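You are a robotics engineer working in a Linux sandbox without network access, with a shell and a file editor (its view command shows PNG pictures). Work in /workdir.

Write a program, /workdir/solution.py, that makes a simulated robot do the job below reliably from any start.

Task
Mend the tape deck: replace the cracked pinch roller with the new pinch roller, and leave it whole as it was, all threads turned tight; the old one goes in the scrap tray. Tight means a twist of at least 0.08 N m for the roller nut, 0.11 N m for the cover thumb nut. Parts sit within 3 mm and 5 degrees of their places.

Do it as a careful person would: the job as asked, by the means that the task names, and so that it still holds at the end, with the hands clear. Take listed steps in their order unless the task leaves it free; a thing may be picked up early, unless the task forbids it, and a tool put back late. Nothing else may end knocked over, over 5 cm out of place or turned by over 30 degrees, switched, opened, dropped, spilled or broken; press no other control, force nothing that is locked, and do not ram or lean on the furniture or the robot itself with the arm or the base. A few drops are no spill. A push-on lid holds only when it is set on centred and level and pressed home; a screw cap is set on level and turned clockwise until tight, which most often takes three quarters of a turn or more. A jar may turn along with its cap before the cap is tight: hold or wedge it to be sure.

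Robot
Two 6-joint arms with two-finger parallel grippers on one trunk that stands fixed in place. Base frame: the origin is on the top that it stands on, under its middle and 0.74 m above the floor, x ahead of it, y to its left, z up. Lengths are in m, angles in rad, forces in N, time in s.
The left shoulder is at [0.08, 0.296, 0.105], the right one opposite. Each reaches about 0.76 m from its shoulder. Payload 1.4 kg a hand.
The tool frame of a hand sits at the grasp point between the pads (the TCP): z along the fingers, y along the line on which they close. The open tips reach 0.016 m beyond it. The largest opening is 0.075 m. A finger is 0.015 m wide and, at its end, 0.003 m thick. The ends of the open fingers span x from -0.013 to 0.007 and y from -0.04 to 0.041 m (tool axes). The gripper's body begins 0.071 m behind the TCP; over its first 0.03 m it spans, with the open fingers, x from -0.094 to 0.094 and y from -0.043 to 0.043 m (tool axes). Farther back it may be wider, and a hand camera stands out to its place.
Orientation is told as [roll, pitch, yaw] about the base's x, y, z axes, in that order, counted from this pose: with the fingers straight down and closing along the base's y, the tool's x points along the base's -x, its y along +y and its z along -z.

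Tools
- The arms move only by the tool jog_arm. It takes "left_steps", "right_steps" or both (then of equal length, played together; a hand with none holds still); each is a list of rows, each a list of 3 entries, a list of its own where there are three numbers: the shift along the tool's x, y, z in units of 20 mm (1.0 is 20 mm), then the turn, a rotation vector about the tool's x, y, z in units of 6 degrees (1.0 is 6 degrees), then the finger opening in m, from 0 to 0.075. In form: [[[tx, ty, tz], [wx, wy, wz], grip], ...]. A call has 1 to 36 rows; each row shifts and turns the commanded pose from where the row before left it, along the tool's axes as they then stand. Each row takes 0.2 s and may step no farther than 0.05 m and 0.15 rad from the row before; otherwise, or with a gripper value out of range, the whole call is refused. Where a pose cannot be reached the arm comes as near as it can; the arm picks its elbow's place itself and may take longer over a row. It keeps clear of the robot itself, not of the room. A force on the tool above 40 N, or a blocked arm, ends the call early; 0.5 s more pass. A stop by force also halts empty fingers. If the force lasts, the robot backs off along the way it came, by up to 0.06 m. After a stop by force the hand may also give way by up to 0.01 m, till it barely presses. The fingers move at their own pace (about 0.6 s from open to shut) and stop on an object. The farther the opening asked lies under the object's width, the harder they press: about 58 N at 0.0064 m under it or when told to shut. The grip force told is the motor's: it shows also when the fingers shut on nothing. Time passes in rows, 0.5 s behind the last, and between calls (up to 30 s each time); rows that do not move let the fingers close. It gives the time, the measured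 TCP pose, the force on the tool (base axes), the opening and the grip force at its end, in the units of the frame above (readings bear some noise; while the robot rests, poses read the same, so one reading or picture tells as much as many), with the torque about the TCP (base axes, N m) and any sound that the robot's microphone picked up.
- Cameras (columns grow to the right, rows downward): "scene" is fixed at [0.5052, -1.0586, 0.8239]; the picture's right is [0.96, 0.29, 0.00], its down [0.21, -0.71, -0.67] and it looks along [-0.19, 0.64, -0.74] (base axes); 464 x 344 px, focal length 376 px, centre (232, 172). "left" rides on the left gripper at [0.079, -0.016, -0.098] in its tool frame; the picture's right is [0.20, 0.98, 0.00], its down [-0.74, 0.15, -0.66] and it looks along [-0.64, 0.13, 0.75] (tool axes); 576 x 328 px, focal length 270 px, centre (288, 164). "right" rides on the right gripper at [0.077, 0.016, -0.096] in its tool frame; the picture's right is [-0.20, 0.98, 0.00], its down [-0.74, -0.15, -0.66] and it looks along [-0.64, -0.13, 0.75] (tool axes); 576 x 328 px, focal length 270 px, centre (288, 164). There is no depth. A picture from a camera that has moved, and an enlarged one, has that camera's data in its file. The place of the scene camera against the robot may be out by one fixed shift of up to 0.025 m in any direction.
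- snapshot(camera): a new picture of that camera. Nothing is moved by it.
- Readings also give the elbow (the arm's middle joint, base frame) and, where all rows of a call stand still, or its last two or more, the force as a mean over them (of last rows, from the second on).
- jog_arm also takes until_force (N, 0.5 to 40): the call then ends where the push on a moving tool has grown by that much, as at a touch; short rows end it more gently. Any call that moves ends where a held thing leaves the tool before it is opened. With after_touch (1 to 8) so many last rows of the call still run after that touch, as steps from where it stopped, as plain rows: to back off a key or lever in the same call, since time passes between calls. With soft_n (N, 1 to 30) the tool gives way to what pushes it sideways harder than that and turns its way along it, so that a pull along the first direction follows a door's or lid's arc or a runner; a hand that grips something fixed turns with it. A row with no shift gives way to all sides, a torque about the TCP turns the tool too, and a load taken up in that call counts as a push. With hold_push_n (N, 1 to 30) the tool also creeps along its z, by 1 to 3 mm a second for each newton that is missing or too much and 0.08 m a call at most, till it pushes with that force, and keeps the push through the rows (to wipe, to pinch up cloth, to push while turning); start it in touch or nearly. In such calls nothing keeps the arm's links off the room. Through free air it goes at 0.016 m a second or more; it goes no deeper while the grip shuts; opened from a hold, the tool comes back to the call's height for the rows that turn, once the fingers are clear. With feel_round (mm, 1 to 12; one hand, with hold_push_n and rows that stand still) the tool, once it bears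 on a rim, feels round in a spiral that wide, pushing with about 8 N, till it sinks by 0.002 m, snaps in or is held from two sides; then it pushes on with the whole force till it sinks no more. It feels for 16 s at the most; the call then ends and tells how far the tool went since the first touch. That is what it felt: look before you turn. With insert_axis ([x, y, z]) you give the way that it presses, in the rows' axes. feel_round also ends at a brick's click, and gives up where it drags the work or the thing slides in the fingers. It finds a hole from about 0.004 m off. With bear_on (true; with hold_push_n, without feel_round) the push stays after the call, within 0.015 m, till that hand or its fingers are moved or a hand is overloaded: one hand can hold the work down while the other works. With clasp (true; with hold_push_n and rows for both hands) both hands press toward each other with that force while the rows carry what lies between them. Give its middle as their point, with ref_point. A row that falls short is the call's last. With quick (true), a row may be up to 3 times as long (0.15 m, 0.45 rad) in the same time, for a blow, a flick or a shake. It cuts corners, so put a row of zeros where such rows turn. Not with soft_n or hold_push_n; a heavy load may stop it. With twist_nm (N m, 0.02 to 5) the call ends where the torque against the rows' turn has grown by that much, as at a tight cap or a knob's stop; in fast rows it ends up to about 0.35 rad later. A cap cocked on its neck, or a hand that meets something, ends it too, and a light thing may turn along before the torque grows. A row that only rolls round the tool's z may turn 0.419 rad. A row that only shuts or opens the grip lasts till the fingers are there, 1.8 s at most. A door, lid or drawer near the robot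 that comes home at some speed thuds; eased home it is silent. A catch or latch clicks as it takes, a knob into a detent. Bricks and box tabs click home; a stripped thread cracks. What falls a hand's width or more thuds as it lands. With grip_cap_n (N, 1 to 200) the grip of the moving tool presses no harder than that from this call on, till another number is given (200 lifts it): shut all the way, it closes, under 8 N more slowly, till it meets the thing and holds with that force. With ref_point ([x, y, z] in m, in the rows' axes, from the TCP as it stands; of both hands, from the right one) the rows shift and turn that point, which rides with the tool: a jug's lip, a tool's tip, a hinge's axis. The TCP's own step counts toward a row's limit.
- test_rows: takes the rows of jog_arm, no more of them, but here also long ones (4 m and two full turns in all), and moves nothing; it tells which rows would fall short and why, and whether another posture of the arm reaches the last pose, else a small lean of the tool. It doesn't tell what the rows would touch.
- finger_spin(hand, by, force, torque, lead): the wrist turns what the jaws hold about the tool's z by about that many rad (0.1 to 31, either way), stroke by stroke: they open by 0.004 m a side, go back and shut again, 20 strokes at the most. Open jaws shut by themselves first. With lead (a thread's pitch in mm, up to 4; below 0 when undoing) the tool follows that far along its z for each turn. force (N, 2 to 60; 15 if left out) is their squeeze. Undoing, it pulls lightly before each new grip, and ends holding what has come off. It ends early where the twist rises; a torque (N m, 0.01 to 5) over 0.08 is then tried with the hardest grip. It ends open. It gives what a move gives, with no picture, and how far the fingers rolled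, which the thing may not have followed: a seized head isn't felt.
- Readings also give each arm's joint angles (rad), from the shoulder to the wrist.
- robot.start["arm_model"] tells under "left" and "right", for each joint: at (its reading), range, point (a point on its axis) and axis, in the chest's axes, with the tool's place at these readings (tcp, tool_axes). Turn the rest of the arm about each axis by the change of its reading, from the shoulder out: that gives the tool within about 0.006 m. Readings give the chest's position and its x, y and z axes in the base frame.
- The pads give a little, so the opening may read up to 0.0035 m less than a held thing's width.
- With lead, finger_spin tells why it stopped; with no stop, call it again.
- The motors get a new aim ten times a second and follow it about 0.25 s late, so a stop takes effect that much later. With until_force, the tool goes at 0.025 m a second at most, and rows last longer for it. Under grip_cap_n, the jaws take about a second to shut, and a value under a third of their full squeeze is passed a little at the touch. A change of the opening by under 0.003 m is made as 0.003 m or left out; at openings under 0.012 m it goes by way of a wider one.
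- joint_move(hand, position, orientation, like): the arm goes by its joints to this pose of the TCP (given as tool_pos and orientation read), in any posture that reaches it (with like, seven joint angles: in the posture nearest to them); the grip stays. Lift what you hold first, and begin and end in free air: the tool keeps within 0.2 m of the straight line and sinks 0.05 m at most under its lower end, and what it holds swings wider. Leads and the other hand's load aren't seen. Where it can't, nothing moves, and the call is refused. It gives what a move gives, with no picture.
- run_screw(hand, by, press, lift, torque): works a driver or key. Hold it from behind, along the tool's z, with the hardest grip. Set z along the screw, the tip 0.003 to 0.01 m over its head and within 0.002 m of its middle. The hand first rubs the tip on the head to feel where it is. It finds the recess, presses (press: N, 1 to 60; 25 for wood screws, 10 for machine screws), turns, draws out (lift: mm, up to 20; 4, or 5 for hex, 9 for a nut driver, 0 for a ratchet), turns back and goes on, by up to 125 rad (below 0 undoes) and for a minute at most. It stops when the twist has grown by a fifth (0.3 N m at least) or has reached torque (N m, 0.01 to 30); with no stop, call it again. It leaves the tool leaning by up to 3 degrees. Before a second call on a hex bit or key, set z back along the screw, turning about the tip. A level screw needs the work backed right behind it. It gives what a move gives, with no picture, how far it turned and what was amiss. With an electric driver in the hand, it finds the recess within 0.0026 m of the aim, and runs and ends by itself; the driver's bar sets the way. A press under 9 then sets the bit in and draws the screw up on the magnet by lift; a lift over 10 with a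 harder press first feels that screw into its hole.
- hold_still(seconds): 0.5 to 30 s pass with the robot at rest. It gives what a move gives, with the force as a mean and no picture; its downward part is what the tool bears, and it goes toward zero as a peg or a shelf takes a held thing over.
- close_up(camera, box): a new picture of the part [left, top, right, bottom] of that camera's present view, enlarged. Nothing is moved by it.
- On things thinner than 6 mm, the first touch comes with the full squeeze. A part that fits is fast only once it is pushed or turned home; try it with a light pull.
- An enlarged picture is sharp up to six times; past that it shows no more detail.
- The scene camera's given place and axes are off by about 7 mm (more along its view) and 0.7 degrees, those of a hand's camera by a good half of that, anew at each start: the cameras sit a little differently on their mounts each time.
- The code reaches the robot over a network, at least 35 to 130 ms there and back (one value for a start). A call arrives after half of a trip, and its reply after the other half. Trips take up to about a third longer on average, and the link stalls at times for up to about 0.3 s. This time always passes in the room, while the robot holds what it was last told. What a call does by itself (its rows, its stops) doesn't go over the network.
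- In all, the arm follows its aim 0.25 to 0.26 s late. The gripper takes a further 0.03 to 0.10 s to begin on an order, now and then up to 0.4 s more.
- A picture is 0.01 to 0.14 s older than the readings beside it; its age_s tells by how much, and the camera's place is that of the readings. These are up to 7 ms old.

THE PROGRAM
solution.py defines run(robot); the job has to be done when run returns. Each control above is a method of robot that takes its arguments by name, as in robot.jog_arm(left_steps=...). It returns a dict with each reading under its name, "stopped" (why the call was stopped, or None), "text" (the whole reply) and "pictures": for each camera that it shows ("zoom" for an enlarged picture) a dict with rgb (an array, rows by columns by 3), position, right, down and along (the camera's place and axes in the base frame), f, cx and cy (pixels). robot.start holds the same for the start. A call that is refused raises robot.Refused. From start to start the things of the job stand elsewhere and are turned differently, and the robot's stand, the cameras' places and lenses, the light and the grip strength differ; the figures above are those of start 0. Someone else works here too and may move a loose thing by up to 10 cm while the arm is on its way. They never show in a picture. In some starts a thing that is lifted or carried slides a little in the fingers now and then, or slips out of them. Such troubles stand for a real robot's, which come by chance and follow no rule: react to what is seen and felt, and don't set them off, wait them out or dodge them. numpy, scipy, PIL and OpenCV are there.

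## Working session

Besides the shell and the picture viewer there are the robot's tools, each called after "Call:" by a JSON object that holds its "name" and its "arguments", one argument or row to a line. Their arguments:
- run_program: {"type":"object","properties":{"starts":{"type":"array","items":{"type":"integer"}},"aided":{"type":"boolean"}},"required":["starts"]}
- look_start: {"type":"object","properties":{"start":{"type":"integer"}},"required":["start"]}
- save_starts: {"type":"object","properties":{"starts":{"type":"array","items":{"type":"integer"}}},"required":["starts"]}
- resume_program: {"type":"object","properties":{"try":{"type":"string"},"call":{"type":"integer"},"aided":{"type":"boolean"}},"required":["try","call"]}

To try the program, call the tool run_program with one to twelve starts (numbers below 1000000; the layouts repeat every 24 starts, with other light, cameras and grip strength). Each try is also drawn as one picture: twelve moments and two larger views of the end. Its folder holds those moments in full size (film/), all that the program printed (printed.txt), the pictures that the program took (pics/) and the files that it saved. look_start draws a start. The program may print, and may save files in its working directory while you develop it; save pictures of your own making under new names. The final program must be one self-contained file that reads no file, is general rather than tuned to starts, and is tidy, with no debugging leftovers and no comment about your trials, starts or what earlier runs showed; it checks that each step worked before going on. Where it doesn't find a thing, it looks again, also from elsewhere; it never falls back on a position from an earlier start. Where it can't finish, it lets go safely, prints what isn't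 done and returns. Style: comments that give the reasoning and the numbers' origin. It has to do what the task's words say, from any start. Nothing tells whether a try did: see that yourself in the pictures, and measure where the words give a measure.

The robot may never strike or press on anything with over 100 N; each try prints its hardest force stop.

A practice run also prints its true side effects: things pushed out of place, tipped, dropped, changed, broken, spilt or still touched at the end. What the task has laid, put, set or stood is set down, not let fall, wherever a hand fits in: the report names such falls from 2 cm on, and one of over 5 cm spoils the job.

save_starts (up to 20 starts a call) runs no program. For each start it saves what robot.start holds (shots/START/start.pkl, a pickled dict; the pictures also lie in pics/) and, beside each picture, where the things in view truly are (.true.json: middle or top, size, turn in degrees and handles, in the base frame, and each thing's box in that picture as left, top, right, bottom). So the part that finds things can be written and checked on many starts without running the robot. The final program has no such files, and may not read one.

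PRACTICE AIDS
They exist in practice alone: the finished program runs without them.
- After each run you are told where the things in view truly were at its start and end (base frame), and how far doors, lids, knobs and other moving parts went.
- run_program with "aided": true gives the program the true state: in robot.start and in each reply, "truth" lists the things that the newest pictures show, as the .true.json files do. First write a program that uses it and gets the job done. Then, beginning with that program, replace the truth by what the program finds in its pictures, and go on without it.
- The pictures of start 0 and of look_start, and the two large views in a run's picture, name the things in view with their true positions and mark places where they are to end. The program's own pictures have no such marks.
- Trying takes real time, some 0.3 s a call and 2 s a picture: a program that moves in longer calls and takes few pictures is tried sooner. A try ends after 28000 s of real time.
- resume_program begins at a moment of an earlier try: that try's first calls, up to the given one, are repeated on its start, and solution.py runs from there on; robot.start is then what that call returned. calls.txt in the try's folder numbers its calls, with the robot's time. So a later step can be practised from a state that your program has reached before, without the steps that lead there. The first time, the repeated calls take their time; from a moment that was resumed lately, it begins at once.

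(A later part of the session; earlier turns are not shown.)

Call:
{"name": "resume_program", "arguments": {
  "try": "008_start1",
  "call": 22,
  "aided": true
}}

```text
start 1: the program ran to its end; ended at 280 s after 79 calls; force stops 0; side effects: deck nut1 is still touched; picture: runs/009_start1/film.png
truly, at the start (base frame, m): new pinch roller middle [0.157, -0.18, 0.007], turned -26.0 degrees; head cover middle [0.298, -0.38, 0.09], turned -45.0 degrees; cover thumb nut middle [0.249, -0.331, 0.116], turned -45.0 degrees; cover thumb nut middle [0.348, -0.43, 0.116], turned -45.0 degrees; deck scrap top [0.493, -0.567, 0.004], turned -54.0 degrees; tape deck middle [0.361, -0.318, 0.062], turned -45.0 degrees; scrap tray middle [0.493, -0.567, 0.013], turned -54.0 degrees
truly, at the end (base frame, m): new pinch roller middle [0.157, -0.18, 0.007], turned -26.0 degrees; head cover middle [0.298, -0.38, 0.09], turned -45.0 degrees; cover thumb nut middle [0.25, -0.333, 0.141], turned -60.0 degrees; cover thumb nut middle [0.348, -0.43, 0.116], turned -45.0 degrees; deck scrap top [0.493, -0.567, 0.004], turned -54.0 degrees; tape deck middle [0.361, -0.318, 0.062], turned -45.0 degrees; scrap tray middle [0.493, -0.567, 0.013], turned -54.0 degrees; leaflet middle [0.633, -0.158, 0.133], turned -51.0 degrees
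```

```bash
cd /workdir; cat $(ls -d runs/*|tail -1)/trace.txt | cut -c1-190
```

```text
[1 39s] back p [-69.35   0.65 129.51] yaw -68 tilt [ 0.2 -0.4] err [0.65 0.65 1.01] F [-0.1, -0.4, 1.2] M [-0.03, 0.0, 0.04] w 40.0 0.1
[4 50s] 0 pulled 0.0 p [-69.5   -0.38 129.72] yaw 141 tilt [ 0.1 -0.1] F [-0.4, -1.3, -6.9] M [0.0, -0.06, -0.04] w 21.4 21.6
[5 50s] ('cover thumb nut', [0.249, -0.331, 0.117], 165.0, 0) 45.975552558898926
[8 60s] back p [-69.47   1.46 130.28] yaw -69 tilt [ 0.7 -0.3] err [0.53 1.46 1.31] F [0.2, -0.4, -0.1] M [0.0, 0.02, -0.02] w 40.4 0.0
[11 71s] 1 pulled 0.2 p [-68.5   -1.42 130.44] yaw 141 tilt [-0.3 -0.2] F [0.1, -0.6, -7.0] M [-0.1, 0.1, -0.04] w 21.7 20.5
[14 80s] back p [-68.26   0.12 129.89] yaw -68 tilt [ 0.1 -0.5] err [1.74 0.12 0.45] F [0.3, -0.2, 0.1] M [0.03, 0.0, 0.02] w 39.7 0.0
[17 91s] 2 pulled 0.1 p [-70.14   0.28 130.44] yaw 141 tilt [0.2 0.1] F [0.0, -0.8, -7.0] M [-0.04, -0.03, -0.03] w 21.9 20.9
[20 101s] back p [-68.61   0.59 131.7 ] yaw -68 tilt [ 0.2 -0.3] err [1.39 0.59 1.79] F [0.0, -0.2, 0.0] M [-0.04, -0.02, 0.05] w 39.9 0.1
[23 112s] 3 pulled 0.2 p [-69.74  -0.3  131.61] yaw 141 tilt [ 0.  -0.1] F [0.5, -0.6, -5.8] M [-0.04, -0.02, -0.03] w 22.0 21.1
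[24 112s] ('cover thumb nut', [0.249, -0.331, 0.118], 74.0, 0) 216.3789141178131
[27 122s] back p [-68.53  -0.47 131.5 ] yaw -68 tilt [ 0.1 -0.5] err [ 1.47 -0.47  1.12] F [0.0, 0.9, -0.3] M [0.01, 0.02, 0.04] w 40.0 0.1
[30 133s] 4 pulled 0.2 p [-69.98  -0.02 131.81] yaw 141 tilt [0.2 0.2] F [-1.0, -0.8, -7.0] M [-0.1, -0.12, -0.01] w 21.3 22.5
[33 143s] back p [-68.9    0.04 132.6 ] yaw -68 tilt [ 0.2 -0.4] err [1.1  0.04 1.75] F [0.2, 0.6, -0.1] M [0.01, 0.0, 0.01] w 40.3 0.0
[36 154s] 5 pulled 0.2 p [-69.9    0.04 133.1 ] yaw 140 tilt [0.2 0.2] F [-0.8, -1.2, -6.2] M [0.02, -0.08, -0.05] w 21.3 20.9
[39 164s] back p [-68.43   0.57 133.14] yaw -69 tilt [ 0.2 -0.5] err [1.57 0.57 1.82] F [-0.6, -0.9, 0.0] M [0.03, -0.01, 0.04] w 40.3 0.0
[42 174s] 6 pulled 0.1 p [-69.71  -0.47 133.41] yaw 140 tilt [ 0.1 -0. ] F [0.2, 0.0, -6.4] M [-0.06, -0.07, -0.05] w 21.6 21.7
[43 174s] ('cover thumb nut', [0.249, -0.331, 0.12], -20.0, 0) 377.86113953590393
[46 184s] back p [-68.13   0.26 133.62] yaw -69 tilt [ 0.1 -0.5] err [1.87 0.26 1.83] F [-1.1, -0.7, 0.0] M [0.03, -0.01, 0.03] w 39.6 0.1
[49 195s] 7 pulled -0.0 p [-69.83   0.11 133.64] yaw 140 tilt [0.2 0.1] F [0.5, -0.2, -7.5] M [-0.03, -0.02, -0.05] w 22.0 21.8
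[52 205s] back p [-68.7    0.4  135.04] yaw -69 tilt [ 0.3 -0.4] err [1.3  0.4  2.78] F [-0.3, 0.4, 0.0] M [0.02, -0.02, -0.02] w 39.9 0.0
[55 216s] 8 pulled 0.2 p [-69.56  -0.19 135.02] yaw 140 tilt [0.1 0. ] F [-1.8, -0.5, -6.2] M [-0.06, -0.07, 0.04] w 22.0 20.5
[58 226s] back p [-68.61  -0.26 135.01] yaw -69 tilt [ 0.2 -0.5] err [ 1.39 -0.26  2.28] F [0.5, 1.0, 0.6] M [0.01, -0.03, 0.05] w 40.0 0.1
[61 237s] 9 pulled 0.2 p [-69.79  -0.48 135.17] yaw 140 tilt [0.3 0.1] F [-0.5, -0.2, -7.5] M [-0.08, -0.08, 0.01] w 21.4 21.0
[62 237s] ('cover thumb nut', [0.249, -0.331, 0.121], -117.0, 0) 531.9018473625183
[65 246s] back p [-68.63   0.16 135.85] yaw -69 tilt [ 0.3 -0.6] err [1.37 0.16 2.65] F [-0.1, -0.5, -0.5] M [0.03, -0.02, 0.01] w 40.4 0.1
[68 258s] 10 pulled 3.7 p [-69.26  -0.64 139.96] yaw 140 tilt [ 0.2 -0.1] F [-0.3, -0.3, -0.5] M [0.02, -0.02, -0.01] w 21.4 21.5
[71 267s] back p [-68.75  -0.69 136.52] yaw -69 tilt [ 0.2 -0.5] err [ 1.25 -0.69  2.85] F [0.1, 0.3, 0.0] M [-0.01, 0.01, 0.03] w 40.3 0.1
[74 278s] 11 pulled 4.5 p [-69.71  -0.28 140.97] yaw 140 tilt [ 0.6 -0.1] F [-0.2, 0.2, -1.0] M [0.0, -0.02, 0.01] w 21.9 21.9
[75 278s] looked 0.95 p [-71.01  -0.02 140.26] yaw 140 tilt [0.7 0.2] F [-0.2, 0.2, -1.0] M [0.0, -0.02, 0.01] w 21.9 21.9
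[76 278s] [('cover thumb nut', [0.248, -0.331, 0.126], -60.0, 1), ('cover thumb nut', [0.348, -0.43, 0.116], -45.0, 0)]
[78 280s] looked 0.94 p [-68.78  -0.23 155.7 ] yaw 140 tilt [ 1.3 -1.7] F [-0.2, 0.7, -0.6] M [0.02, -0.03, -0.01] w 21.9 21.1
[79 280s] [('cover thumb nut', [0.25, -0.333, 0.141], -60.0, 3), ('cover thumb nut', [0.348, -0.43, 0.116], -45.0, 0)]
[79 280s] STATE off
```

```bash
cd /workdir; ls; ls src dev runs; wc -l src/* dev/*
```

```text
dev
pics
runs
shots
solution.py
src
start0
tmp
dev:
build.sh
e1.py
e2.py
e3.py
e4.py
e5.py
harness.py
xlib.py

runs:
002_start1
004_start12
005_start0
006_start1
006_start12
006_start2
006_start3
006_start5
006_start8
007_start1
008_start1
009_start1

src:
10_geometry.py
20_edges.py
30_shapes.py
40_arm.py
50_eyes.py
  120 src/10_geometry.py
  165 src/20_edges.py
   57 src/30_shapes.py
  114 src/40_arm.py
   77 src/50_eyes.py
    2 dev/build.sh
   16 dev/e1.py
   12 dev/e2.py
   21 dev/e3.py
   17 dev/e4.py
   20 dev/e5.py
   43 dev/harness.py
   72 dev/xlib.py
  736 total
```

```bash
cd /workdir; cat src/10_geometry.py src/20_edges.py src/30_shapes.py
```

```text
import cv2
import numpy as np
from scipy.optimize import least_squares
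from scipy.spatial.transform import Rotation

MM = 1e-3
DEG = np.pi / 180


class Failure(Exception):
    """A step did not work and cannot be repaired."""


# ---------------------------------------------------------------- geometry

def turn(vector):
    return Rotation.from_rotvec(vector).as_matrix()


def turn_vector(matrix):
    return Rotation.from_matrix(matrix[:3, :3]).as_rotvec()


def frame(point=(0, 0, 0), axes=None):
    result = np.eye(4)
    result[:3, 3] = point
    if axes is not None:
        result[:3, :3] = axes
    return result


def inverse(pose):
    return frame(-pose[:3, :3].T @ pose[:3, 3], pose[:3, :3].T)


def apply(pose, points):
    return np.asarray(points) @ pose[:3, :3].T + pose[:3, 3]


def nudged(pose, step):
    """The pose shifted by step[:3] and turned about its own origin by step[3:]."""
    return frame(pose[:3, 3] + step[:3], turn(step[3:]) @ pose[:3, :3])


def difference(pose, other):
    """The step that nudges other to pose."""
    return np.r_[pose[:3, 3] - other[:3, 3], turn_vector(pose[:3, :3] @ other[:3, :3].T)]


FINGERS_DOWN = np.diag([-1.0, 1.0, -1.0])


def upright(point, yaw):
    """A tool pose with the fingers straight down; the hand camera looks along yaw."""
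    return frame(point, turn([0, 0, yaw]) @ FINGERS_DOWN)


def yaw_of(tool):
    return np.arctan2(-tool[1, 0], -tool[0, 0])


def raised(pose, height):
    return frame(pose[:3, 3] + [0, 0, height], pose[:3, :3])


def read_pose(reading):
    axes = Rotation.from_euler('xyz', reading['right_orientation']).as_matrix()
    return frame(reading['right_tool_pos'], axes @ FINGERS_DOWN)


class Kinematics:
    """The right arm's six joints (the model's third entry is a fixed dummy)."""
    JOINTS = [0, 1, 3, 4, 5, 6]

    def __init__(self, start):
        model = start['arm_model']['right']
        chest = frame(start['chest position'], np.array(start['chest axes']).T)
        self.at = np.array(model['at'])[self.JOINTS]
        self.low, self.high = np.array(model['range'])[self.JOINTS].T
        self.points = apply(chest, np.array(model['point'])[self.JOINTS])
        axes = np.array(model['axis'])[self.JOINTS] @ chest[:3, :3].T
        self.axes = axes / np.linalg.norm(axes, axis=1, keepdims=True)
        tool_axes = Rotation.from_matrix(np.array(model['tool_axes']).T).as_matrix()
        self.tool = chest @ frame(model['tcp'], tool_axes)

    def forward(self, joints):
        """The tool's pose and the Jacobian of its shift and turn."""
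        chain, points, axes = np.eye(4), [], []
        for point, axis, r in zip(self.points, self.axes, turn(self.axes * (joints - self.at)[:, None])):
            points.append(apply(chain, point))
            axes.append(chain[:3, :3] @ axis)
            chain = chain @ frame(point - r @ point, r)
        tool = chain @ self.tool
        return tool, np.c_[np.cross(axes, tool[:3, 3] - points), axes].T

    def pose(self, joints):
        return self.forward(joints)[0]

    def solve(self, target, joints, low, high):
        """Joints within low..high for the target; out of reach, the tool leans but keeps its place."""
        weight = np.array([1, 1, 1, 0.01, 0.01, 0.01])
        joints = np.clip(joints, low, high)
        for _ in range(40):
            tool, jacobian = self.forward(joints)
            error, jacobian = weight * difference(target, tool), weight[:, None] * jacobian
            free = np.ones(6, bool)
            for _ in range(3):
                step = np.zeros(6)
                part = jacobian[:, free]
                step[free] = np.linalg.solve(part.T @ part + 1e-8 * np.eye(free.sum()), part.T @ error)
                blocked = ((joints <= low) & (step < 0)) | ((joints >= high) & (step > 0))
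                if not blocked.any():
                    break
                free &= ~blocked
            size = np.abs(step).max()
            joints = np.clip(joints + step * min(1, 0.3 / max(size, 1e-9)), low, high)
            if size < 1e-5:
                break
        return joints


# ---------------------------------------------------------------- fitting outlines to pictures
# An outline is an array with a row per sample: point, tangent, outward direction and
# polarity (+1: brighter outside, -1: darker outside, 0: either).

def line(a, b, outward, count, polarity):
    a, b = np.array(a) * MM, np.array(b) * MM
    share = 0.03 + 0.94 * (np.arange(count) + 0.5) / count
    fixed = np.r_[(b - a) / np.linalg.norm(b - a), outward, polarity]
    return np.c_[a + share[:, None] * (b - a), np.tile(fixed, (count, 1))]


def circle(centre, radius, count, polarity):
    angle = (np.arange(count) + 0.5) * 2 * np.pi / count
    out = np.c_[np.cos(angle), np.sin(angle), 0 * angle]
    return np.c_[(np.array(centre) + radius * out) * MM, np.cross([0, 0, 1], out), out, np.full(count, polarity)]


def rectangle(x0, x1, y0, y1, z, spacing, polarity):
    nx, ny = int((x1 - x0) / spacing), int((y1 - y0) / spacing)
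    return np.vstack([line((x0, y0, z), (x1, y0, z), (0, -1, 0), nx, polarity),
                      line((x0, y1, z), (x1, y1, z), (0, 1, 0), nx, polarity),
                      line((x0, y0, z), (x0, y1, z), (-1, 0, 0), ny, polarity),
                      line((x1, y0, z), (x1, y1, z), (1, 0, 0), ny, polarity)])


def facing(outline, eye):
    """Which samples lie on a side that is turned towards the eye."""
    return np.sum(outline[:, 6:9] * (eye - outline[:, :3]), axis=1) > 0


def box(x0, x1, y0, y1, z0, z1):
    return np.array([(x, y, z) for x in (x0, x1) for y in (y0, y1) for z in (z0, z1)]) * MM


def drum(x, y, radius, z0, z1):
    return np.vstack([circle((x, y, z), radius, 12, 0)[:, :3] for z in (z0, z1)])


class Picture:
    """A picture with its lens. A view is the pose of some thing in the camera's axes."""

    def __init__(self, data):
        self.rgb = data['rgb']
        self.size = np.array(self.rgb.shape[1::-1])
        self.focal = data['f']
        self.centre = np.array([data['cx'], data['cy']]) - 0.5      # pixel centres are whole numbers here
        axes = np.array([data['right'], data['down'], data['along']]).T
        self.camera = frame(data['position'], Rotation.from_matrix(axes).as_matrix())
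        # A lens blurs light, not grey values: edges lie true only once the gamma is undone.
        self.light = cv2.GaussianBlur((self.rgb.astype(np.float32) / 255) ** 2.2, (0, 0), 0.7)

    def project(self, view, points):
        seen = apply(view, points)
        return self.focal * seen[..., :2] / np.maximum(seen[..., 2:], 0.005) + self.centre

    def on_plane(self, view, pixel, height):
        """Where the pixel's ray meets the plane z = height of the viewed frame."""
        camera = inverse(view)
        ray = camera[:3, :3] @ np.r_[(np.asarray(pixel) - self.centre) / self.focal, 1]
        return camera[:3, 3] + ray * (height - camera[2, 3]) / ray[2]

    def mask(self, view, solids, margin=3):
        """The pixels that convex solids (arrays of corners) cover."""
        covered = np.zeros(self.rgb.shape[:2], np.uint8)
        for corners in solids:
            if apply(view, corners)[:, 2].min() > 0.005:
                hull = cv2.convexHull(np.round(self.project(view, corners)).astype(np.int32))
                cv2.fillConvexPoly(covered, hull, 1)
                cv2.polylines(covered, [hull], True, 1, 2 * margin)
        return covered > 0

    def shows(self, view, points, hidden=None):
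        pixels = np.round(self.project(view, points)).astype(int)
        inside = np.all((pixels > 3) & (pixels < self.size - 4), axis=1) & (apply(view, points)[:, 2] > 0.02)
        if hidden is not None:
            inside[inside] = ~hidden[pixels[inside, 1], pixels[inside, 0]]
        return inside

    def normals(self, view, outline):
        """The samples' pixels and their outward normals in the picture."""
        pixels = self.project(view, outline[:, :3])
        along = self.project(view, outline[:, :3] + 1e-4 * outline[:, 3:6]) - pixels
        out = self.project(view, outline[:, :3] + 1e-4 * outline[:, 6:9]) - pixels
        normals = along[:, ::-1] * [1, -1] / (np.linalg.norm(along, axis=1, keepdims=True) + 1e-12)
        return pixels, normals * np.where(np.sum(normals * out, axis=1) < 0, -1, 1)[:, None]

    def sample(self, image, pixels):
        pixels = pixels.astype(np.float32)
        return cv2.remap(image, pixels[..., 0], pixels[..., 1], cv2.INTER_LINEAR, borderMode=cv2.BORDER_REPLICATE)

    def edges(self, pixels, normals, polarity, reach):
        """Offset along each normal to the best edge within reach, and its contrast in grey values."""
        offsets = np.arange(-reach - 1.5, reach + 1.51, 0.5)
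        grid = pixels[:, None] + offsets[None, :, None] * normals[:, None]
        side = (normals[:, ::-1] * [1, -1])[:, None]
        profile = sum(self.sample(self.light, grid + k * side) for k in (-1.5, 0, 1.5)) / 3
        rise, offsets = profile[:, 4:] - profile[:, :-4], offsets[2:-2]
        slope = np.where(polarity[:, None] * rise.sum(2) < 0, 0, np.linalg.norm(rise, axis=2))
        level = (profile[:, 4:] + profile[:, :-4]).mean(2) / 2 + 0.01
        contrast = (slope * 255 / 2.2 * level ** (1 / 2.2 - 1))[:, 1:-1]
        contrast *= (slope[:, 1:-1] >= slope[:, :-2]) & (slope[:, 1:-1] >= slope[:, 2:])
        best = np.argmax(contrast * (1 - 0.5 * (offsets[1:-1] / (reach + 1)) ** 2), axis=1)
        rows = np.arange(len(best))
        a, b, c = (slope[rows, best + k] for k in range(3))
        peak = np.clip(0.5 * (a - c) / np.minimum(a - 2 * b + c, -1e-9), -1, 1)
        return offsets[best + 1] + 0.5 * peak, contrast[rows, best]

    def gradient_field(self, blur, hidden=None):
        """Gradients of about unit length at clear edges, whatever the lighting."""
        grey = cv2.GaussianBlur(np.log(self.rgb.astype(np.float32).mean(2) + 20), (0, 0), blur)
        field = np.dstack([cv2.Sobel(grey, cv2.CV_32F, 1, 0), cv2.Sobel(grey, cv2.CV_32F, 0, 1)])
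        field /= np.linalg.norm(field, axis=2, keepdims=True) + 0.4 / blur
        if hidden is not None:
            field[hidden] = 0
        return field


class Fit:
    """Moves a body, by edges in a picture, from a guessed pose to its true one.

    world is the view of the frame in which the pose counts; outline(view) gives the body's
    visible samples; spread is how far the guess may be out (x, y, z and three turns).
    """

    def __init__(self, picture, world, guess, outline, spread, reaches, least_contrast=10):
        self.pose, self.share, self.count = guess, 0.0, 0
        prior = np.diag(1 / np.asarray(spread, float) ** 2)
        self.information = np.zeros((6, 6))
        for reach in reaches:
            samples = outline(world @ self.pose)
            if len(samples) < 6:
                self.share, self.count = 0.0, 0
                return
            pixels, normals = picture.normals(world @ self.pose, samples)
            offsets, contrast = picture.edges(pixels, normals, samples[:, 9], reach)
            found = contrast > least_contrast
            goals, normals, points = (pixels + offsets[:, None] * normals)[found], normals[found], samples[found, :3]
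            scale = max(reach / 5, 0.3)
            for _ in range(5):
                seen = apply(world @ self.pose, points)
                misses = np.sum((goals - picture.project(world @ self.pose, points)) * normals, axis=1)
                pull = np.c_[normals, -np.sum(normals * seen[:, :2], axis=1) / seen[:, 2]]
                pull = (pull * picture.focal / seen[:, 2:]) @ world[:3, :3]
                jacobian = np.c_[pull, np.cross(points @ self.pose[:3, :3].T, pull)]
                # Cauchy weights; neighbouring samples err alike, so each counts for a quarter.
                weighted = jacobian.T / (4 * (scale ** 2 + misses ** 2))
                self.information = weighted @ jacobian
                step = np.linalg.solve(self.information + prior,
                                       weighted @ misses - prior @ difference(self.pose, guess))
                self.pose = nudged(self.pose, step)
            self.count = int(np.sum(np.abs(misses) < 2.5 * scale))
            self.share = self.count / len(samples)


def best_shift(picture, field, view, samples, reach, stride):
    """The shift in pixels that lays the samples best on the gradient field, and its score."""
    pixels, normals = picture.normals(view, samples)
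    steps = np.arange(-reach, reach + 1, stride)
    shifts = np.stack(np.meshgrid(steps, steps), -1).reshape(-1, 2)
    grid = (pixels[None] + shifts[:, None]).astype(np.float32)
    along = np.einsum('sij,ij->si', cv2.remap(field, grid[..., 0], grid[..., 1], cv2.INTER_NEAREST), normals)
    scores = np.where(samples[:, 9] == 0, 0.6 * np.abs(along), along * samples[:, 9]).sum(1)
    return shifts[scores.argmax()], scores.max()


# ---------------------------------------------------------------- shapes, in mm, measured from pictures
# Deck frame: the origin is on the table midway between the two cover studs, x runs along the
# cover from the supply side to the take-up side, y towards the reels, z up.

DECK_TOP = 68.5
STUDS = (-70, 70)


def deck_outline(eye):
    parts = [rectangle(-78.2, 78.2, -36.2, 36.9, DECK_TOP + 0.2, 5, 1),         # the dark plate
             line((-169, -46.6, DECK_TOP), (169, -46.6, DECK_TOP), (0, -1, 0), 50, 0),
             line((-169, 221.7, DECK_TOP), (169, 221.7, DECK_TOP), (0, 1, 0), 50, 0)]
    for side in (-1, 1):
        reel = circle((88 * side, 138, 73.5), 43.55, 48, 1)
        reel[facing(reel, eye), 2] = DECK_TOP * MM      # its near side shows its foot
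        parts += [reel, circle((140 * side, 30, 85.7), 11, 16, 0)]
        if side * eye[0] < 169 * MM:                    # a wooden cheek, seen from the inside
            parts += [line((169.15 * side, -46, DECK_TOP), (169.15 * side, 221, DECK_TOP), (side, 0, 0), 40, -1),
                      line((181.4 * side, -46, 69.85), (181.4 * side, 221, 69.85), (side, 0, 0), 40, 1)]
    return np.vstack(parts)


def cover_outline(eye):
    """In the cover's frame, which is the deck's when the cover is on."""
    rim = rectangle(-86, 86, -28, 28, 110, 5, 1)
    return np.vstack([rectangle(-52.1, 52.1, -12.2, 12.2, 111.1, 3, -1), rim[~facing(rim, eye)]])


COVER_SOLID = box(-86, 86, -28, 28, 69, 111)

# A finger's outline in the tool frame, y counted from its inner face: the outer edge
# from the tip upwards, and the inner face's edge across the tip and up its far side.
FINGER_OUTER = np.array([(6.8, 2.76, 16.2), (6.86, 7.71, -12.0), (6.88, 23.29, -49.5)])
FINGER_INNER = np.array([(6.22, 0.07, 15.46), (-4.14, 0.07, 15.62), (-15.7, 0.07, 2.85), (-36.6, 0, -21.7)])
FINGER_ROOT = np.array([(8, 26, -58), (8, 0, -58), (-50, 0, -40)])


def finger_outline(opening):
    parts = []
    for side in (-1, 1):
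        outer, inner = ((p + [0, opening / 2 / MM, 0]) * [1, side, 1] for p in (FINGER_OUTER, FINGER_INNER))
        parts += [line(outer[0], outer[1], (0, side, 0), 20, 1), line(outer[1], outer[2], (0, side, 0), 16, 1)]
        if side < 0 or opening > 0.042:                 # else the camera is behind that inner face
            parts += [line(inner[0], inner[1], (0, -side, 0), 8, 1), line(inner[1], inner[2], (0, -side, 0), 14, 1)]
        parts.append(line(0.9 * outer[0] + 0.1 * inner[0], 0.4 * outer[0] + 0.6 * inner[0], (0.3, 0, 1), 3, 1))
    return np.vstack(parts)


def hand_solids(opening):
    solids = [box(-50, 12, -70, 70, -75, -57)]
    for side in (-1, 1):
        for corners in (np.vstack([FINGER_OUTER[:2], FINGER_INNER]),
                        np.vstack([FINGER_OUTER[1:], FINGER_INNER[2:], FINGER_ROOT])):
            solids.append((corners * MM + [0, opening / 2, 0]) * [1, side, 1])
    return solids
```

```bash
cd /workdir; cat src/40_arm.py src/50_eyes.py; cat dev/harness.py dev/build.sh dev/e5.py
```

```text
# ---------------------------------------------------------------- the arm

class Arm:
    """Moves the right hand to true poses, given in the deck frame.

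    The motors' readings are out by a fixed angle at each joint. These angles and the deck's
    place are fitted to the hand poses seen in pictures; what is left over at the latest
    picture is added as a local correction.
    """
    # How far each joint trails its command while it slides (rad), from ramps up and down.
    FRICTION = np.array([9, 16, 14, 9, 13, 13]) * 1e-3

    def __init__(self, robot):
        self.robot = robot
        self.kinematics = Kinematics(robot.start)
        self.offsets = np.zeros(6)
        self.deck = np.eye(4)
        self.correction = np.zeros(6)
        self.sightings = []
        self.take(robot.start)
        self.command = self.joints.copy()
        self.goal = self.joints.copy()
        self.grip = min(self.opening, 0.075)

    def take(self, reply):
        """Keeps a reply's readings. Angles read to 0.1 degree only, so the place is matched exactly."""
        self.reading = reply
        self.opening = reply['right_width']
        rough = np.array(reply['right_joint angles'])[Kinematics.JOINTS]
        self.joints = self.kinematics.solve(read_pose(reply), rough, rough - 0.02, rough + 0.02)
        return reply

    def model(self, joints):
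        return inverse(self.deck) @ self.kinematics.pose(joints + self.offsets)

    def pose(self, joints=None):
        return nudged(self.model(self.joints if joints is None else joints), self.correction)

    def joints_for(self, pose, near=None):
        # The margin leaves room for the command to lead the joint by its friction.
        low, high = self.kinematics.low + 0.035, self.kinematics.high - 0.035
        near = self.goal if near is None else near
        target = self.deck @ nudged(pose, -self.correction)
        return self.kinematics.solve(target, near + self.offsets, low + self.offsets, high + self.offsets) - self.offsets

    def learn(self, seen, refit):
        """Takes in the hand's true pose as a picture showed it."""
        if refit:
            self.sightings.append((self.joints, seen))
            start = self.deck

            def misses(x):
                deck = nudged(start, np.r_[x[6:9], 0, 0, x[9]])
                rows = [difference(deck @ pose, self.kinematics.pose(joints + x[:6])) for joints, pose in self.sightings]
                # Good to 0.5 mm and 0.2 degrees; the big joints are seldom out by over a degree.
                return np.r_[(np.array(rows) / np.repeat([0.5 * MM, 0.2 * DEG], 3)).ravel(),
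                             x[:6] / (np.array([1, 0.5, 0.5, 3, 3, 3]) * DEG)]

            x = least_squares(misses, np.r_[self.offsets, np.zeros(4)], x_scale=0.01, loss='soft_l1', f_scale=2,
                              max_nfev=8).x
            self.offsets, self.deck = x[:6], nudged(start, np.r_[x[6:9], 0, 0, x[9]])
        self.correction = difference(seen, self.model(self.joints))

    def play(self, commands, **options):
        """Sends joint commands, one a row, as the relative tool steps that jog_arm takes."""
        rows, last = [], self.kinematics.pose(self.command)
        for joints in commands:
            self.command = np.clip(joints, self.kinematics.low + 0.004, self.kinematics.high - 0.004)
            pose = self.kinematics.pose(self.command)
            step = inverse(last) @ pose
            shift, spin = step[:3, 3], turn_vector(step)
            parts = int(max(np.linalg.norm(shift) / 0.048, np.linalg.norm(spin) / 0.145)) + 1
            for k in range(parts):
                rows.append([(turn(-spin * k / parts) @ shift / parts / 0.02).tolist(),
                             (spin / parts / (6 * DEG)).tolist(), float(self.grip)])
            last = pose
        for first in range(0, len(rows), 36):
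            reply = self.take(self.robot.jog_arm(right_steps=rows[first:first + 36], **options))
            if reply['stopped']:
                break
        return reply

    def path(self, poses, pace=0.02, spin=0.12):
        """Joints along straight lines through the poses, a row every pace (m) or spin (rad)."""
        joints, path, last = self.goal, [], self.pose(self.goal)
        for pose in poses:
            step = difference(pose, last)
            count = int(max(np.linalg.norm(step[:3]) / pace, np.linalg.norm(step[3:]) / spin)) + 1
            for k in range(1, count + 1):
                joints = self.joints_for(nudged(last, step * k / count), joints)
                path.append(joints)
            last = pose

    def follow(self, path, **options):
        """Runs along a joint path, each command leading its joint by the friction."""
        moves = np.diff(np.vstack([self.joints, path]), axis=0)
        commands = path + self.FRICTION * np.clip(moves / 0.003, -1, 1)
        self.goal = path[-1]
        return self.play([*commands, commands[-1], self.goal], **options)

    def move(self, *poses, pace=0.02, **options):
        return self.follow(self.path(poses, pace), **options)

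    def shake(self, rows=10):
        """A dying to-and-fro of the command lets every joint settle in the middle of its friction."""
        sizes = np.linspace(2.6, 1.3, rows) * (-1) ** np.arange(rows)
        return self.play([*(self.goal + size * self.FRICTION for size in sizes), self.goal])

    def set_grip(self, opening, **options):
        self.grip = opening
        return self.play([self.command], **options)


# ---------------------------------------------------------------- the hand camera

class Eyes:
    """Finds the hand's true pose over the deck from the hand camera's pictures."""

    def __init__(self, robot, arm):
        self.robot, self.arm = robot, arm
        # The pose of the tool in the camera's axes: as told at first, then as the fingers show.
        self.tool_view = inverse(Picture(robot.start['pictures']['right']).camera) @ read_pose(robot.start)
        self.cover = np.eye(4)
        self.clutter = []

    def snapshot(self, camera='right'):
        return Picture(self.robot.snapshot(camera=camera)['pictures'][camera])

    def close_up(self, picture, view, point, zoom):
        half = picture.size / zoom / 2
        middle = np.clip(picture.project(view, point), half, picture.size - half)
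        corners = np.round(np.r_[middle - half, middle + half]).astype(int).tolist()
        return Picture(self.robot.close_up(camera='right', box=corners)['pictures']['zoom'])

    def fit_fingers(self, picture, reaches):
        samples = finger_outline(self.arm.opening)
        # The camera sits up to 12 mm and half a degree off its told place.
        fit = Fit(picture, np.eye(4), self.tool_view, lambda view: samples[picture.shows(view, samples[:, :3])],
                  [6 * MM] * 3 + [0.25 * DEG] * 3, reaches)
        return fit

    def deck_samples(self, picture, view, hand_mask):
        eye = inverse(view)[:3, 3]
        samples = deck_outline(eye)
        hidden = hand_mask | picture.mask(view, self.clutter)
        if self.cover is None:
            return samples[picture.shows(view, samples[:, :3], hidden)]
        samples = samples[picture.shows(view, samples[:, :3], hidden | picture.mask(view @ self.cover, [COVER_SOLID]))]
        if np.allclose(self.cover, np.eye(4)):
            cover = cover_outline(eye)
            samples = np.vstack([samples, cover[picture.shows(view, cover[:, :3], hidden)]])
        return samples

    def track(self, picture, tool, search=0):
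        """Fits the deck in the picture, given a guess of the tool's pose; search is in pixels."""
        hand_mask = picture.mask(self.tool_view, hand_solids(self.arm.opening))
        # The deck is fitted as a body that turns about the place of the fingertips.
        pivot = frame(tool[:3, 3])
        view = self.tool_view @ inverse(tool)

        def outline(v):
            samples = self.deck_samples(picture, v @ inverse(pivot), hand_mask)
            samples[:, :3] -= pivot[:3, 3]
            return samples

        guess, spread, reaches = pivot, [3 * MM] * 3 + [1.5 * DEG] * 3, (6, 4, 2.5, 1.5)
        if search:
            field, samples, best = picture.gradient_field(3, hand_mask), outline(view @ pivot), -np.inf
            for spin in np.stack(np.meshgrid(*[np.arange(-6, 7, 3) * DEG] * 3), -1).reshape(-1, 3):
                pose = nudged(pivot, np.r_[0, 0, 0, spin])
                shift, score = best_shift(picture, field, view @ pose, samples, search, 4)
                if score > best:
                    depth = np.median(apply(view @ pose, samples[:, :3])[:, 2])
                    best, guess = score, nudged(pose, np.r_[view[:2, :3].T @ shift * depth / picture.focal, 0, 0, 0])
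            spread, reaches = [20 * MM] * 3 + [5 * DEG] * 3, (14, 10, 8) + reaches
        fit = Fit(picture, view, guess, outline, spread, reaches)
        fit.tool = pivot @ inverse(fit.pose) @ tool
        return fit

    def look(self, refit=False, search=0):
        """Takes a picture and corrects the arm's idea of its pose; returns picture and deck view."""
        picture = self.snapshot()
        fit = self.track(picture, self.arm.pose(), search)
        if fit.share < 0.5 and not search:
            fit = self.track(picture, self.arm.pose(), 24)
        if fit.share >= 0.5:
            self.arm.learn(fit.tool, refit)
        return picture, self.tool_view @ inverse(self.arm.pose()), fit


# ======== dev harness
import pickle, time
np.set_printoptions(precision=2, suppress=True, linewidth=200)
OUT=open('trace.txt','w')
class Rec:
    def __init__(s,r): s.r=r;s.start=r.start;s.Refused=r.Refused;s.log=[('start',{},r.start)];s.t=0
    def __getattr__(s,name):
        def f(**k):
            r=getattr(s.r,name)(**k);s.log.append((name,k,r));s.t=r.get('time',s.t)
            ex={a:v for a,v in r.items() if not a.startswith(('left_','right_','chest','text','pictures','truth','time','right joints allow','taken')) and v is not None and name!='close_up'}
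            if ex: log('   !!',name,ex)
            return r
        return f
    def save(s): pickle.dump(s.log,open('log.pkl','wb'))
REC=None
def log(*a): print(f'[{len(REC.log)-1} {REC.t:.0f}s]',*a,file=OUT,flush=True)
def show(arm,tag,target=None):
    P=arm.pose();r=arm.reading
    tilt=np.degrees(turn_vector(P[:3,:3]@upright((0,0,0),yaw_of(P))[:3,:3].T))[:2]
    log(tag,'p',P[:3,3]*1e3,'yaw %.0f'%np.degrees(yaw_of(P)),'tilt',tilt.round(1),*(() if target is None else('err',difference(P,target)[:3]*1e3)),'F',r['right_ft_force'],'M',r['right_moment'],'w %.1f'%(arm.opening*1e3),r['right_grip_force'])
def savestate(name,arm,eyes,**k):
    pickle.dump(dict(arm={a:v for a,v in arm.__dict__.items() if a not in('robot','kinematics')},kin=arm.kinematics.__dict__,eyes={a:v for a,v in eyes.__dict__.items() if a not in('robot','arm')},call=len(REC.log)-1,**k),open(name+'.pkl','wb'));log('STATE',name)
def loadstate(f,robot):
    d=pickle.load(open(f,'rb'));arm=Arm.__new__(Arm);arm.__dict__.update(d['arm']);arm.robot=robot;arm.kinematics=Kinematics.__new__(Kinematics);arm.kinematics.__dict__.update(d['kin'])
    eyes=Eyes.__new__(Eyes);eyes.__dict__.update(d['eyes']);eyes.robot=robot;eyes.arm=arm;return arm,eyes,d
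def run(robot):
    global REC
    REC=Rec(robot)
    try: main(REC)
    finally: REC.save()
def boot(robot):
    arm=Arm(robot);eyes=Eyes(robot,arm);arm.deck=frame((.2985,-.3805,0),turn([0,0,-45*DEG]))
    P=arm.pose();P[2,3]=0.165
    arm.move(P,upright((0,0,.165),0))
    pic=eyes.snapshot()
    f=eyes.fit_fingers(pic,(16,10,6,4,2));eyes.tool_view=f.pose;log('fingers',f.share,inverse(f.pose)[:3,3]*1e3)
    z=eyes.close_up(pic,eyes.tool_view,[0,0,0],2.6);f=eyes.fit_fingers(z,(5,3,2));eyes.tool_view=f.pose;log('fingers',f.share,inverse(f.pose)[:3,3]*1e3)
    for i,(p,yaw) in enumerate([((0,0,.165),0),((-.07,0,.155),0),((-.07,0,.155),80),((.07,0,.155),80),((.07,0,.155),-30),((0,.09,.13),0)]):
        if i:arm.move(upright(p,yaw*DEG))
        before=arm.pose();pic,view,f=eyes.look(True,48 if i==0 else 0);d=difference(arm.pose(),before)
        log('look',f.share,f.count,d[:3]*1e3,np.degrees(d[3:]),'off',np.degrees(arm.offsets),'corr',arm.correction[:3]*1e3)
    return arm,eyes
#!/bin/bash
cd /workdir; cat src/[0-5]*.py dev/harness.py "$@" > solution.py
def truth(robot,key='nut'):
    for n,k,r in robot.log[::-1]:
        if 'truth' in r: return [(t['name'],t['centre'],t['yaw'],t['tilt']) for t in r['truth'] if key in t['name']]
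def main(robot):
    arm,eyes,d=loadstate('/workdir/runs/008_start1/atnut.pkl',robot)
    z=.1285;mid=36*DEG;half=105*DEG;t0=time.time()
    for i in range(30):
        arm.move(*[upright((-.07,0,z),a) for a in np.linspace(yaw_of(arm.pose()) if i==0 else mid+half,mid-half,5)][1:]);show(arm,'back',upright((-.07,0,z),0))
        arm.set_grip(0,grip_cap_n=25)
        arm.move(*[upright((-.07,0,z+.0005*k/4),a) for k,a in enumerate(np.linspace(mid-half,mid+half,5))][1:]);z+=.00047
        z0=arm.pose()[2,3];g=arm.goal
        arm.move(upright((-.07,0,z+.007),mid+half),pace=.003)
        show(arm,f'{i} pulled {1e3*(arm.pose()[2,3]-z0):.1f}')
        if i%3==0:eyes.snapshot();log(truth(robot)[0],time.time()-t0)
        if arm.pose()[2,3]-z0>.004: break
        arm.follow(np.array([g]));arm.set_grip(.04)
    pic,view,f=eyes.look();show(arm,'looked %.2f'%f.share);eyes.close_up(pic,view,[-.07,0,.125],4);log(truth(robot))
    arm.move(upright((-.07,0,.155),mid+half),pace=.005)
    pic,view,f=eyes.look();show(arm,'looked %.2f'%f.share);eyes.close_up(pic,view,[-.07,0,.135],3);log(truth(robot))
    savestate('off',arm,eyes)
```

```bash
cd /workdir; ls runs/009_start1 runs/009_start1/pics; tail -15 runs/009_start1/calls.txt; tail -12 runs/009_start1/trace.txt; cat tmp/tile.py; nproc; free -g
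```

```text
runs/009_start1:
calls.txt
film
film.png
log.pkl
off.pkl
pics
printed.txt
solution.py
trace.txt

runs/009_start1/pics:
035_right.json
035_right.png
060_right.json
060_right.png
085_right.json
085_right.png
109_right.json
109_right.png
124_right.json
124_right.png
125_zoom.json
125_zoom.png
127_right.json
127_right.png
128_zoom.json
128_zoom.png
87 246.5 s jog_arm
88 248.3 s jog_arm
89 255.8 s jog_arm
90 257.5 s jog_arm
91 258.7 s jog_arm
92 259.7 s jog_arm
93 267.2 s jog_arm
94 269.0 s jog_arm
95 276.5 s jog_arm
96 278.1 s jog_arm
97 278.2 s snapshot
98 278.4 s close_up
99 280.0 s jog_arm
100 280.1 s snapshot
101 280.3 s close_up
[58 226s] back p [-68.61  -0.26 135.01] yaw -69 tilt [ 0.2 -0.5] err [ 1.39 -0.26  2.28] F [0.5, 1.0, 0.6] M [0.01, -0.03, 0.05] w 40.0 0.1
[61 237s] 9 pulled 0.2 p [-69.79  -0.48 135.17] yaw 140 tilt [0.3 0.1] F [-0.5, -0.2, -7.5] M [-0.08, -0.08, 0.01] w 21.4 21.0
[62 237s] ('cover thumb nut', [0.249, -0.331, 0.121], -117.0, 0) 531.9018473625183
[65 246s] back p [-68.63   0.16 135.85] yaw -69 tilt [ 0.3 -0.6] err [1.37 0.16 2.65] F [-0.1, -0.5, -0.5] M [0.03, -0.02, 0.01] w 40.4 0.1
[68 258s] 10 pulled 3.7 p [-69.26  -0.64 139.96] yaw 140 tilt [ 0.2 -0.1] F [-0.3, -0.3, -0.5] M [0.02, -0.02, -0.01] w 21.4 21.5
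[71 267s] back p [-68.75  -0.69 136.52] yaw -69 tilt [ 0.2 -0.5] err [ 1.25 -0.69  2.85] F [0.1, 0.3, 0.0] M [-0.01, 0.01, 0.03] w 40.3 0.1
[74 278s] 11 pulled 4.5 p [-69.71  -0.28 140.97] yaw 140 tilt [ 0.6 -0.1] F [-0.2, 0.2, -1.0] M [0.0, -0.02, 0.01] w 21.9 21.9
[75 278s] looked 0.95 p [-71.01  -0.02 140.26] yaw 140 tilt [0.7 0.2] F [-0.2, 0.2, -1.0] M [0.0, -0.02, 0.01] w 21.9 21.9
[76 278s] [('cover thumb nut', [0.248, -0.331, 0.126], -60.0, 1), ('cover thumb nut', [0.348, -0.43, 0.116], -45.0, 0)]
[78 280s] looked 0.94 p [-68.78  -0.23 155.7 ] yaw 140 tilt [ 1.3 -1.7] F [-0.2, 0.7, -0.6] M [0.02, -0.03, -0.01] w 21.9 21.1
[79 280s] [('cover thumb nut', [0.25, -0.333, 0.141], -60.0, 3), ('cover thumb nut', [0.348, -0.43, 0.116], -45.0, 0)]
[79 280s] STATE off
import sys,cv2,numpy as np
# usage: tile.py out cols scale files...
out,cols,sc=sys.argv[1],int(sys.argv[2]),float(sys.argv[3])
ims=[cv2.imread(f) for f in sys.argv[4:]]
H=max(i.shape[0] for i in ims);W=max(i.shape[1] for i in ims)
L=[]
for f,i in zip(sys.argv[4:],ims):
    c=np.zeros((H,W,3),np.uint8);c[:i.shape[0],:i.shape[1]]=i
    c=cv2.resize(c,None,fx=sc,fy=sc,interpolation=cv2.INTER_CUBIC if sc>1 else cv2.INTER_AREA)
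    cv2.putText(c,f.split('/')[-1][:-4],(3,14),0,0.5,(0,255,255),1);L.append(c)
while len(L)%cols:L.append(L[0]*0)
cv2.imwrite(out,np.vstack([np.hstack(L[i:i+cols]) for i in range(0,len(L),cols)]))
2
               total        used        free      shared  buff/cache   available
Mem:               3           0           3           0           0           3
Swap:              0           0           0
```

View /workdir/start0/pics/000_scene.png

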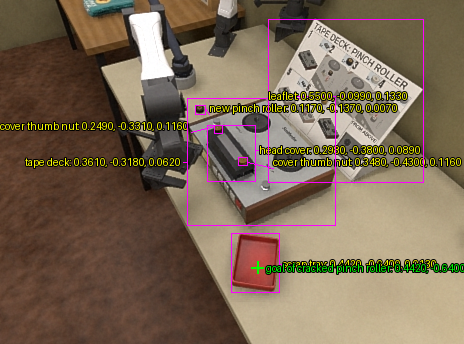

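```bash
cd /workdir; python3 tmp/tile.py tmp/m.png 2 1.3 runs/009_start1/pics/12{4_right,5_zoom,7_right,8_zoom}.png; head -30 runs/009_start1/calls.txt
```

```text
1 3.8 s jog_arm
2 4.0 s snapshot
3 4.1 s close_up
4 4.2 s snapshot
5 7.5 s jog_arm
6 7.7 s snapshot
7 11.2 s jog_arm
8 11.3 s snapshot
9 14.0 s jog_arm
10 14.2 s snapshot
11 18.6 s jog_arm
12 18.7 s snapshot
13 21.0 s jog_arm
14 21.2 s snapshot
15 24.0 s jog_arm
16 25.0 s jog_arm
17 25.1 s snapshot
18 26.9 s jog_arm
19 30.9 s jog_arm
20 31.0 s snapshot
21 31.2 s close_up
22 35.2 s jog_arm
23 38.8 s jog_arm
24 40.6 s jog_arm
25 48.1 s jog_arm
26 49.8 s jog_arm
27 49.9 s snapshot
28 51.1 s jog_arm
29 52.2 s jog_arm
30 59.8 s jog_arm
```

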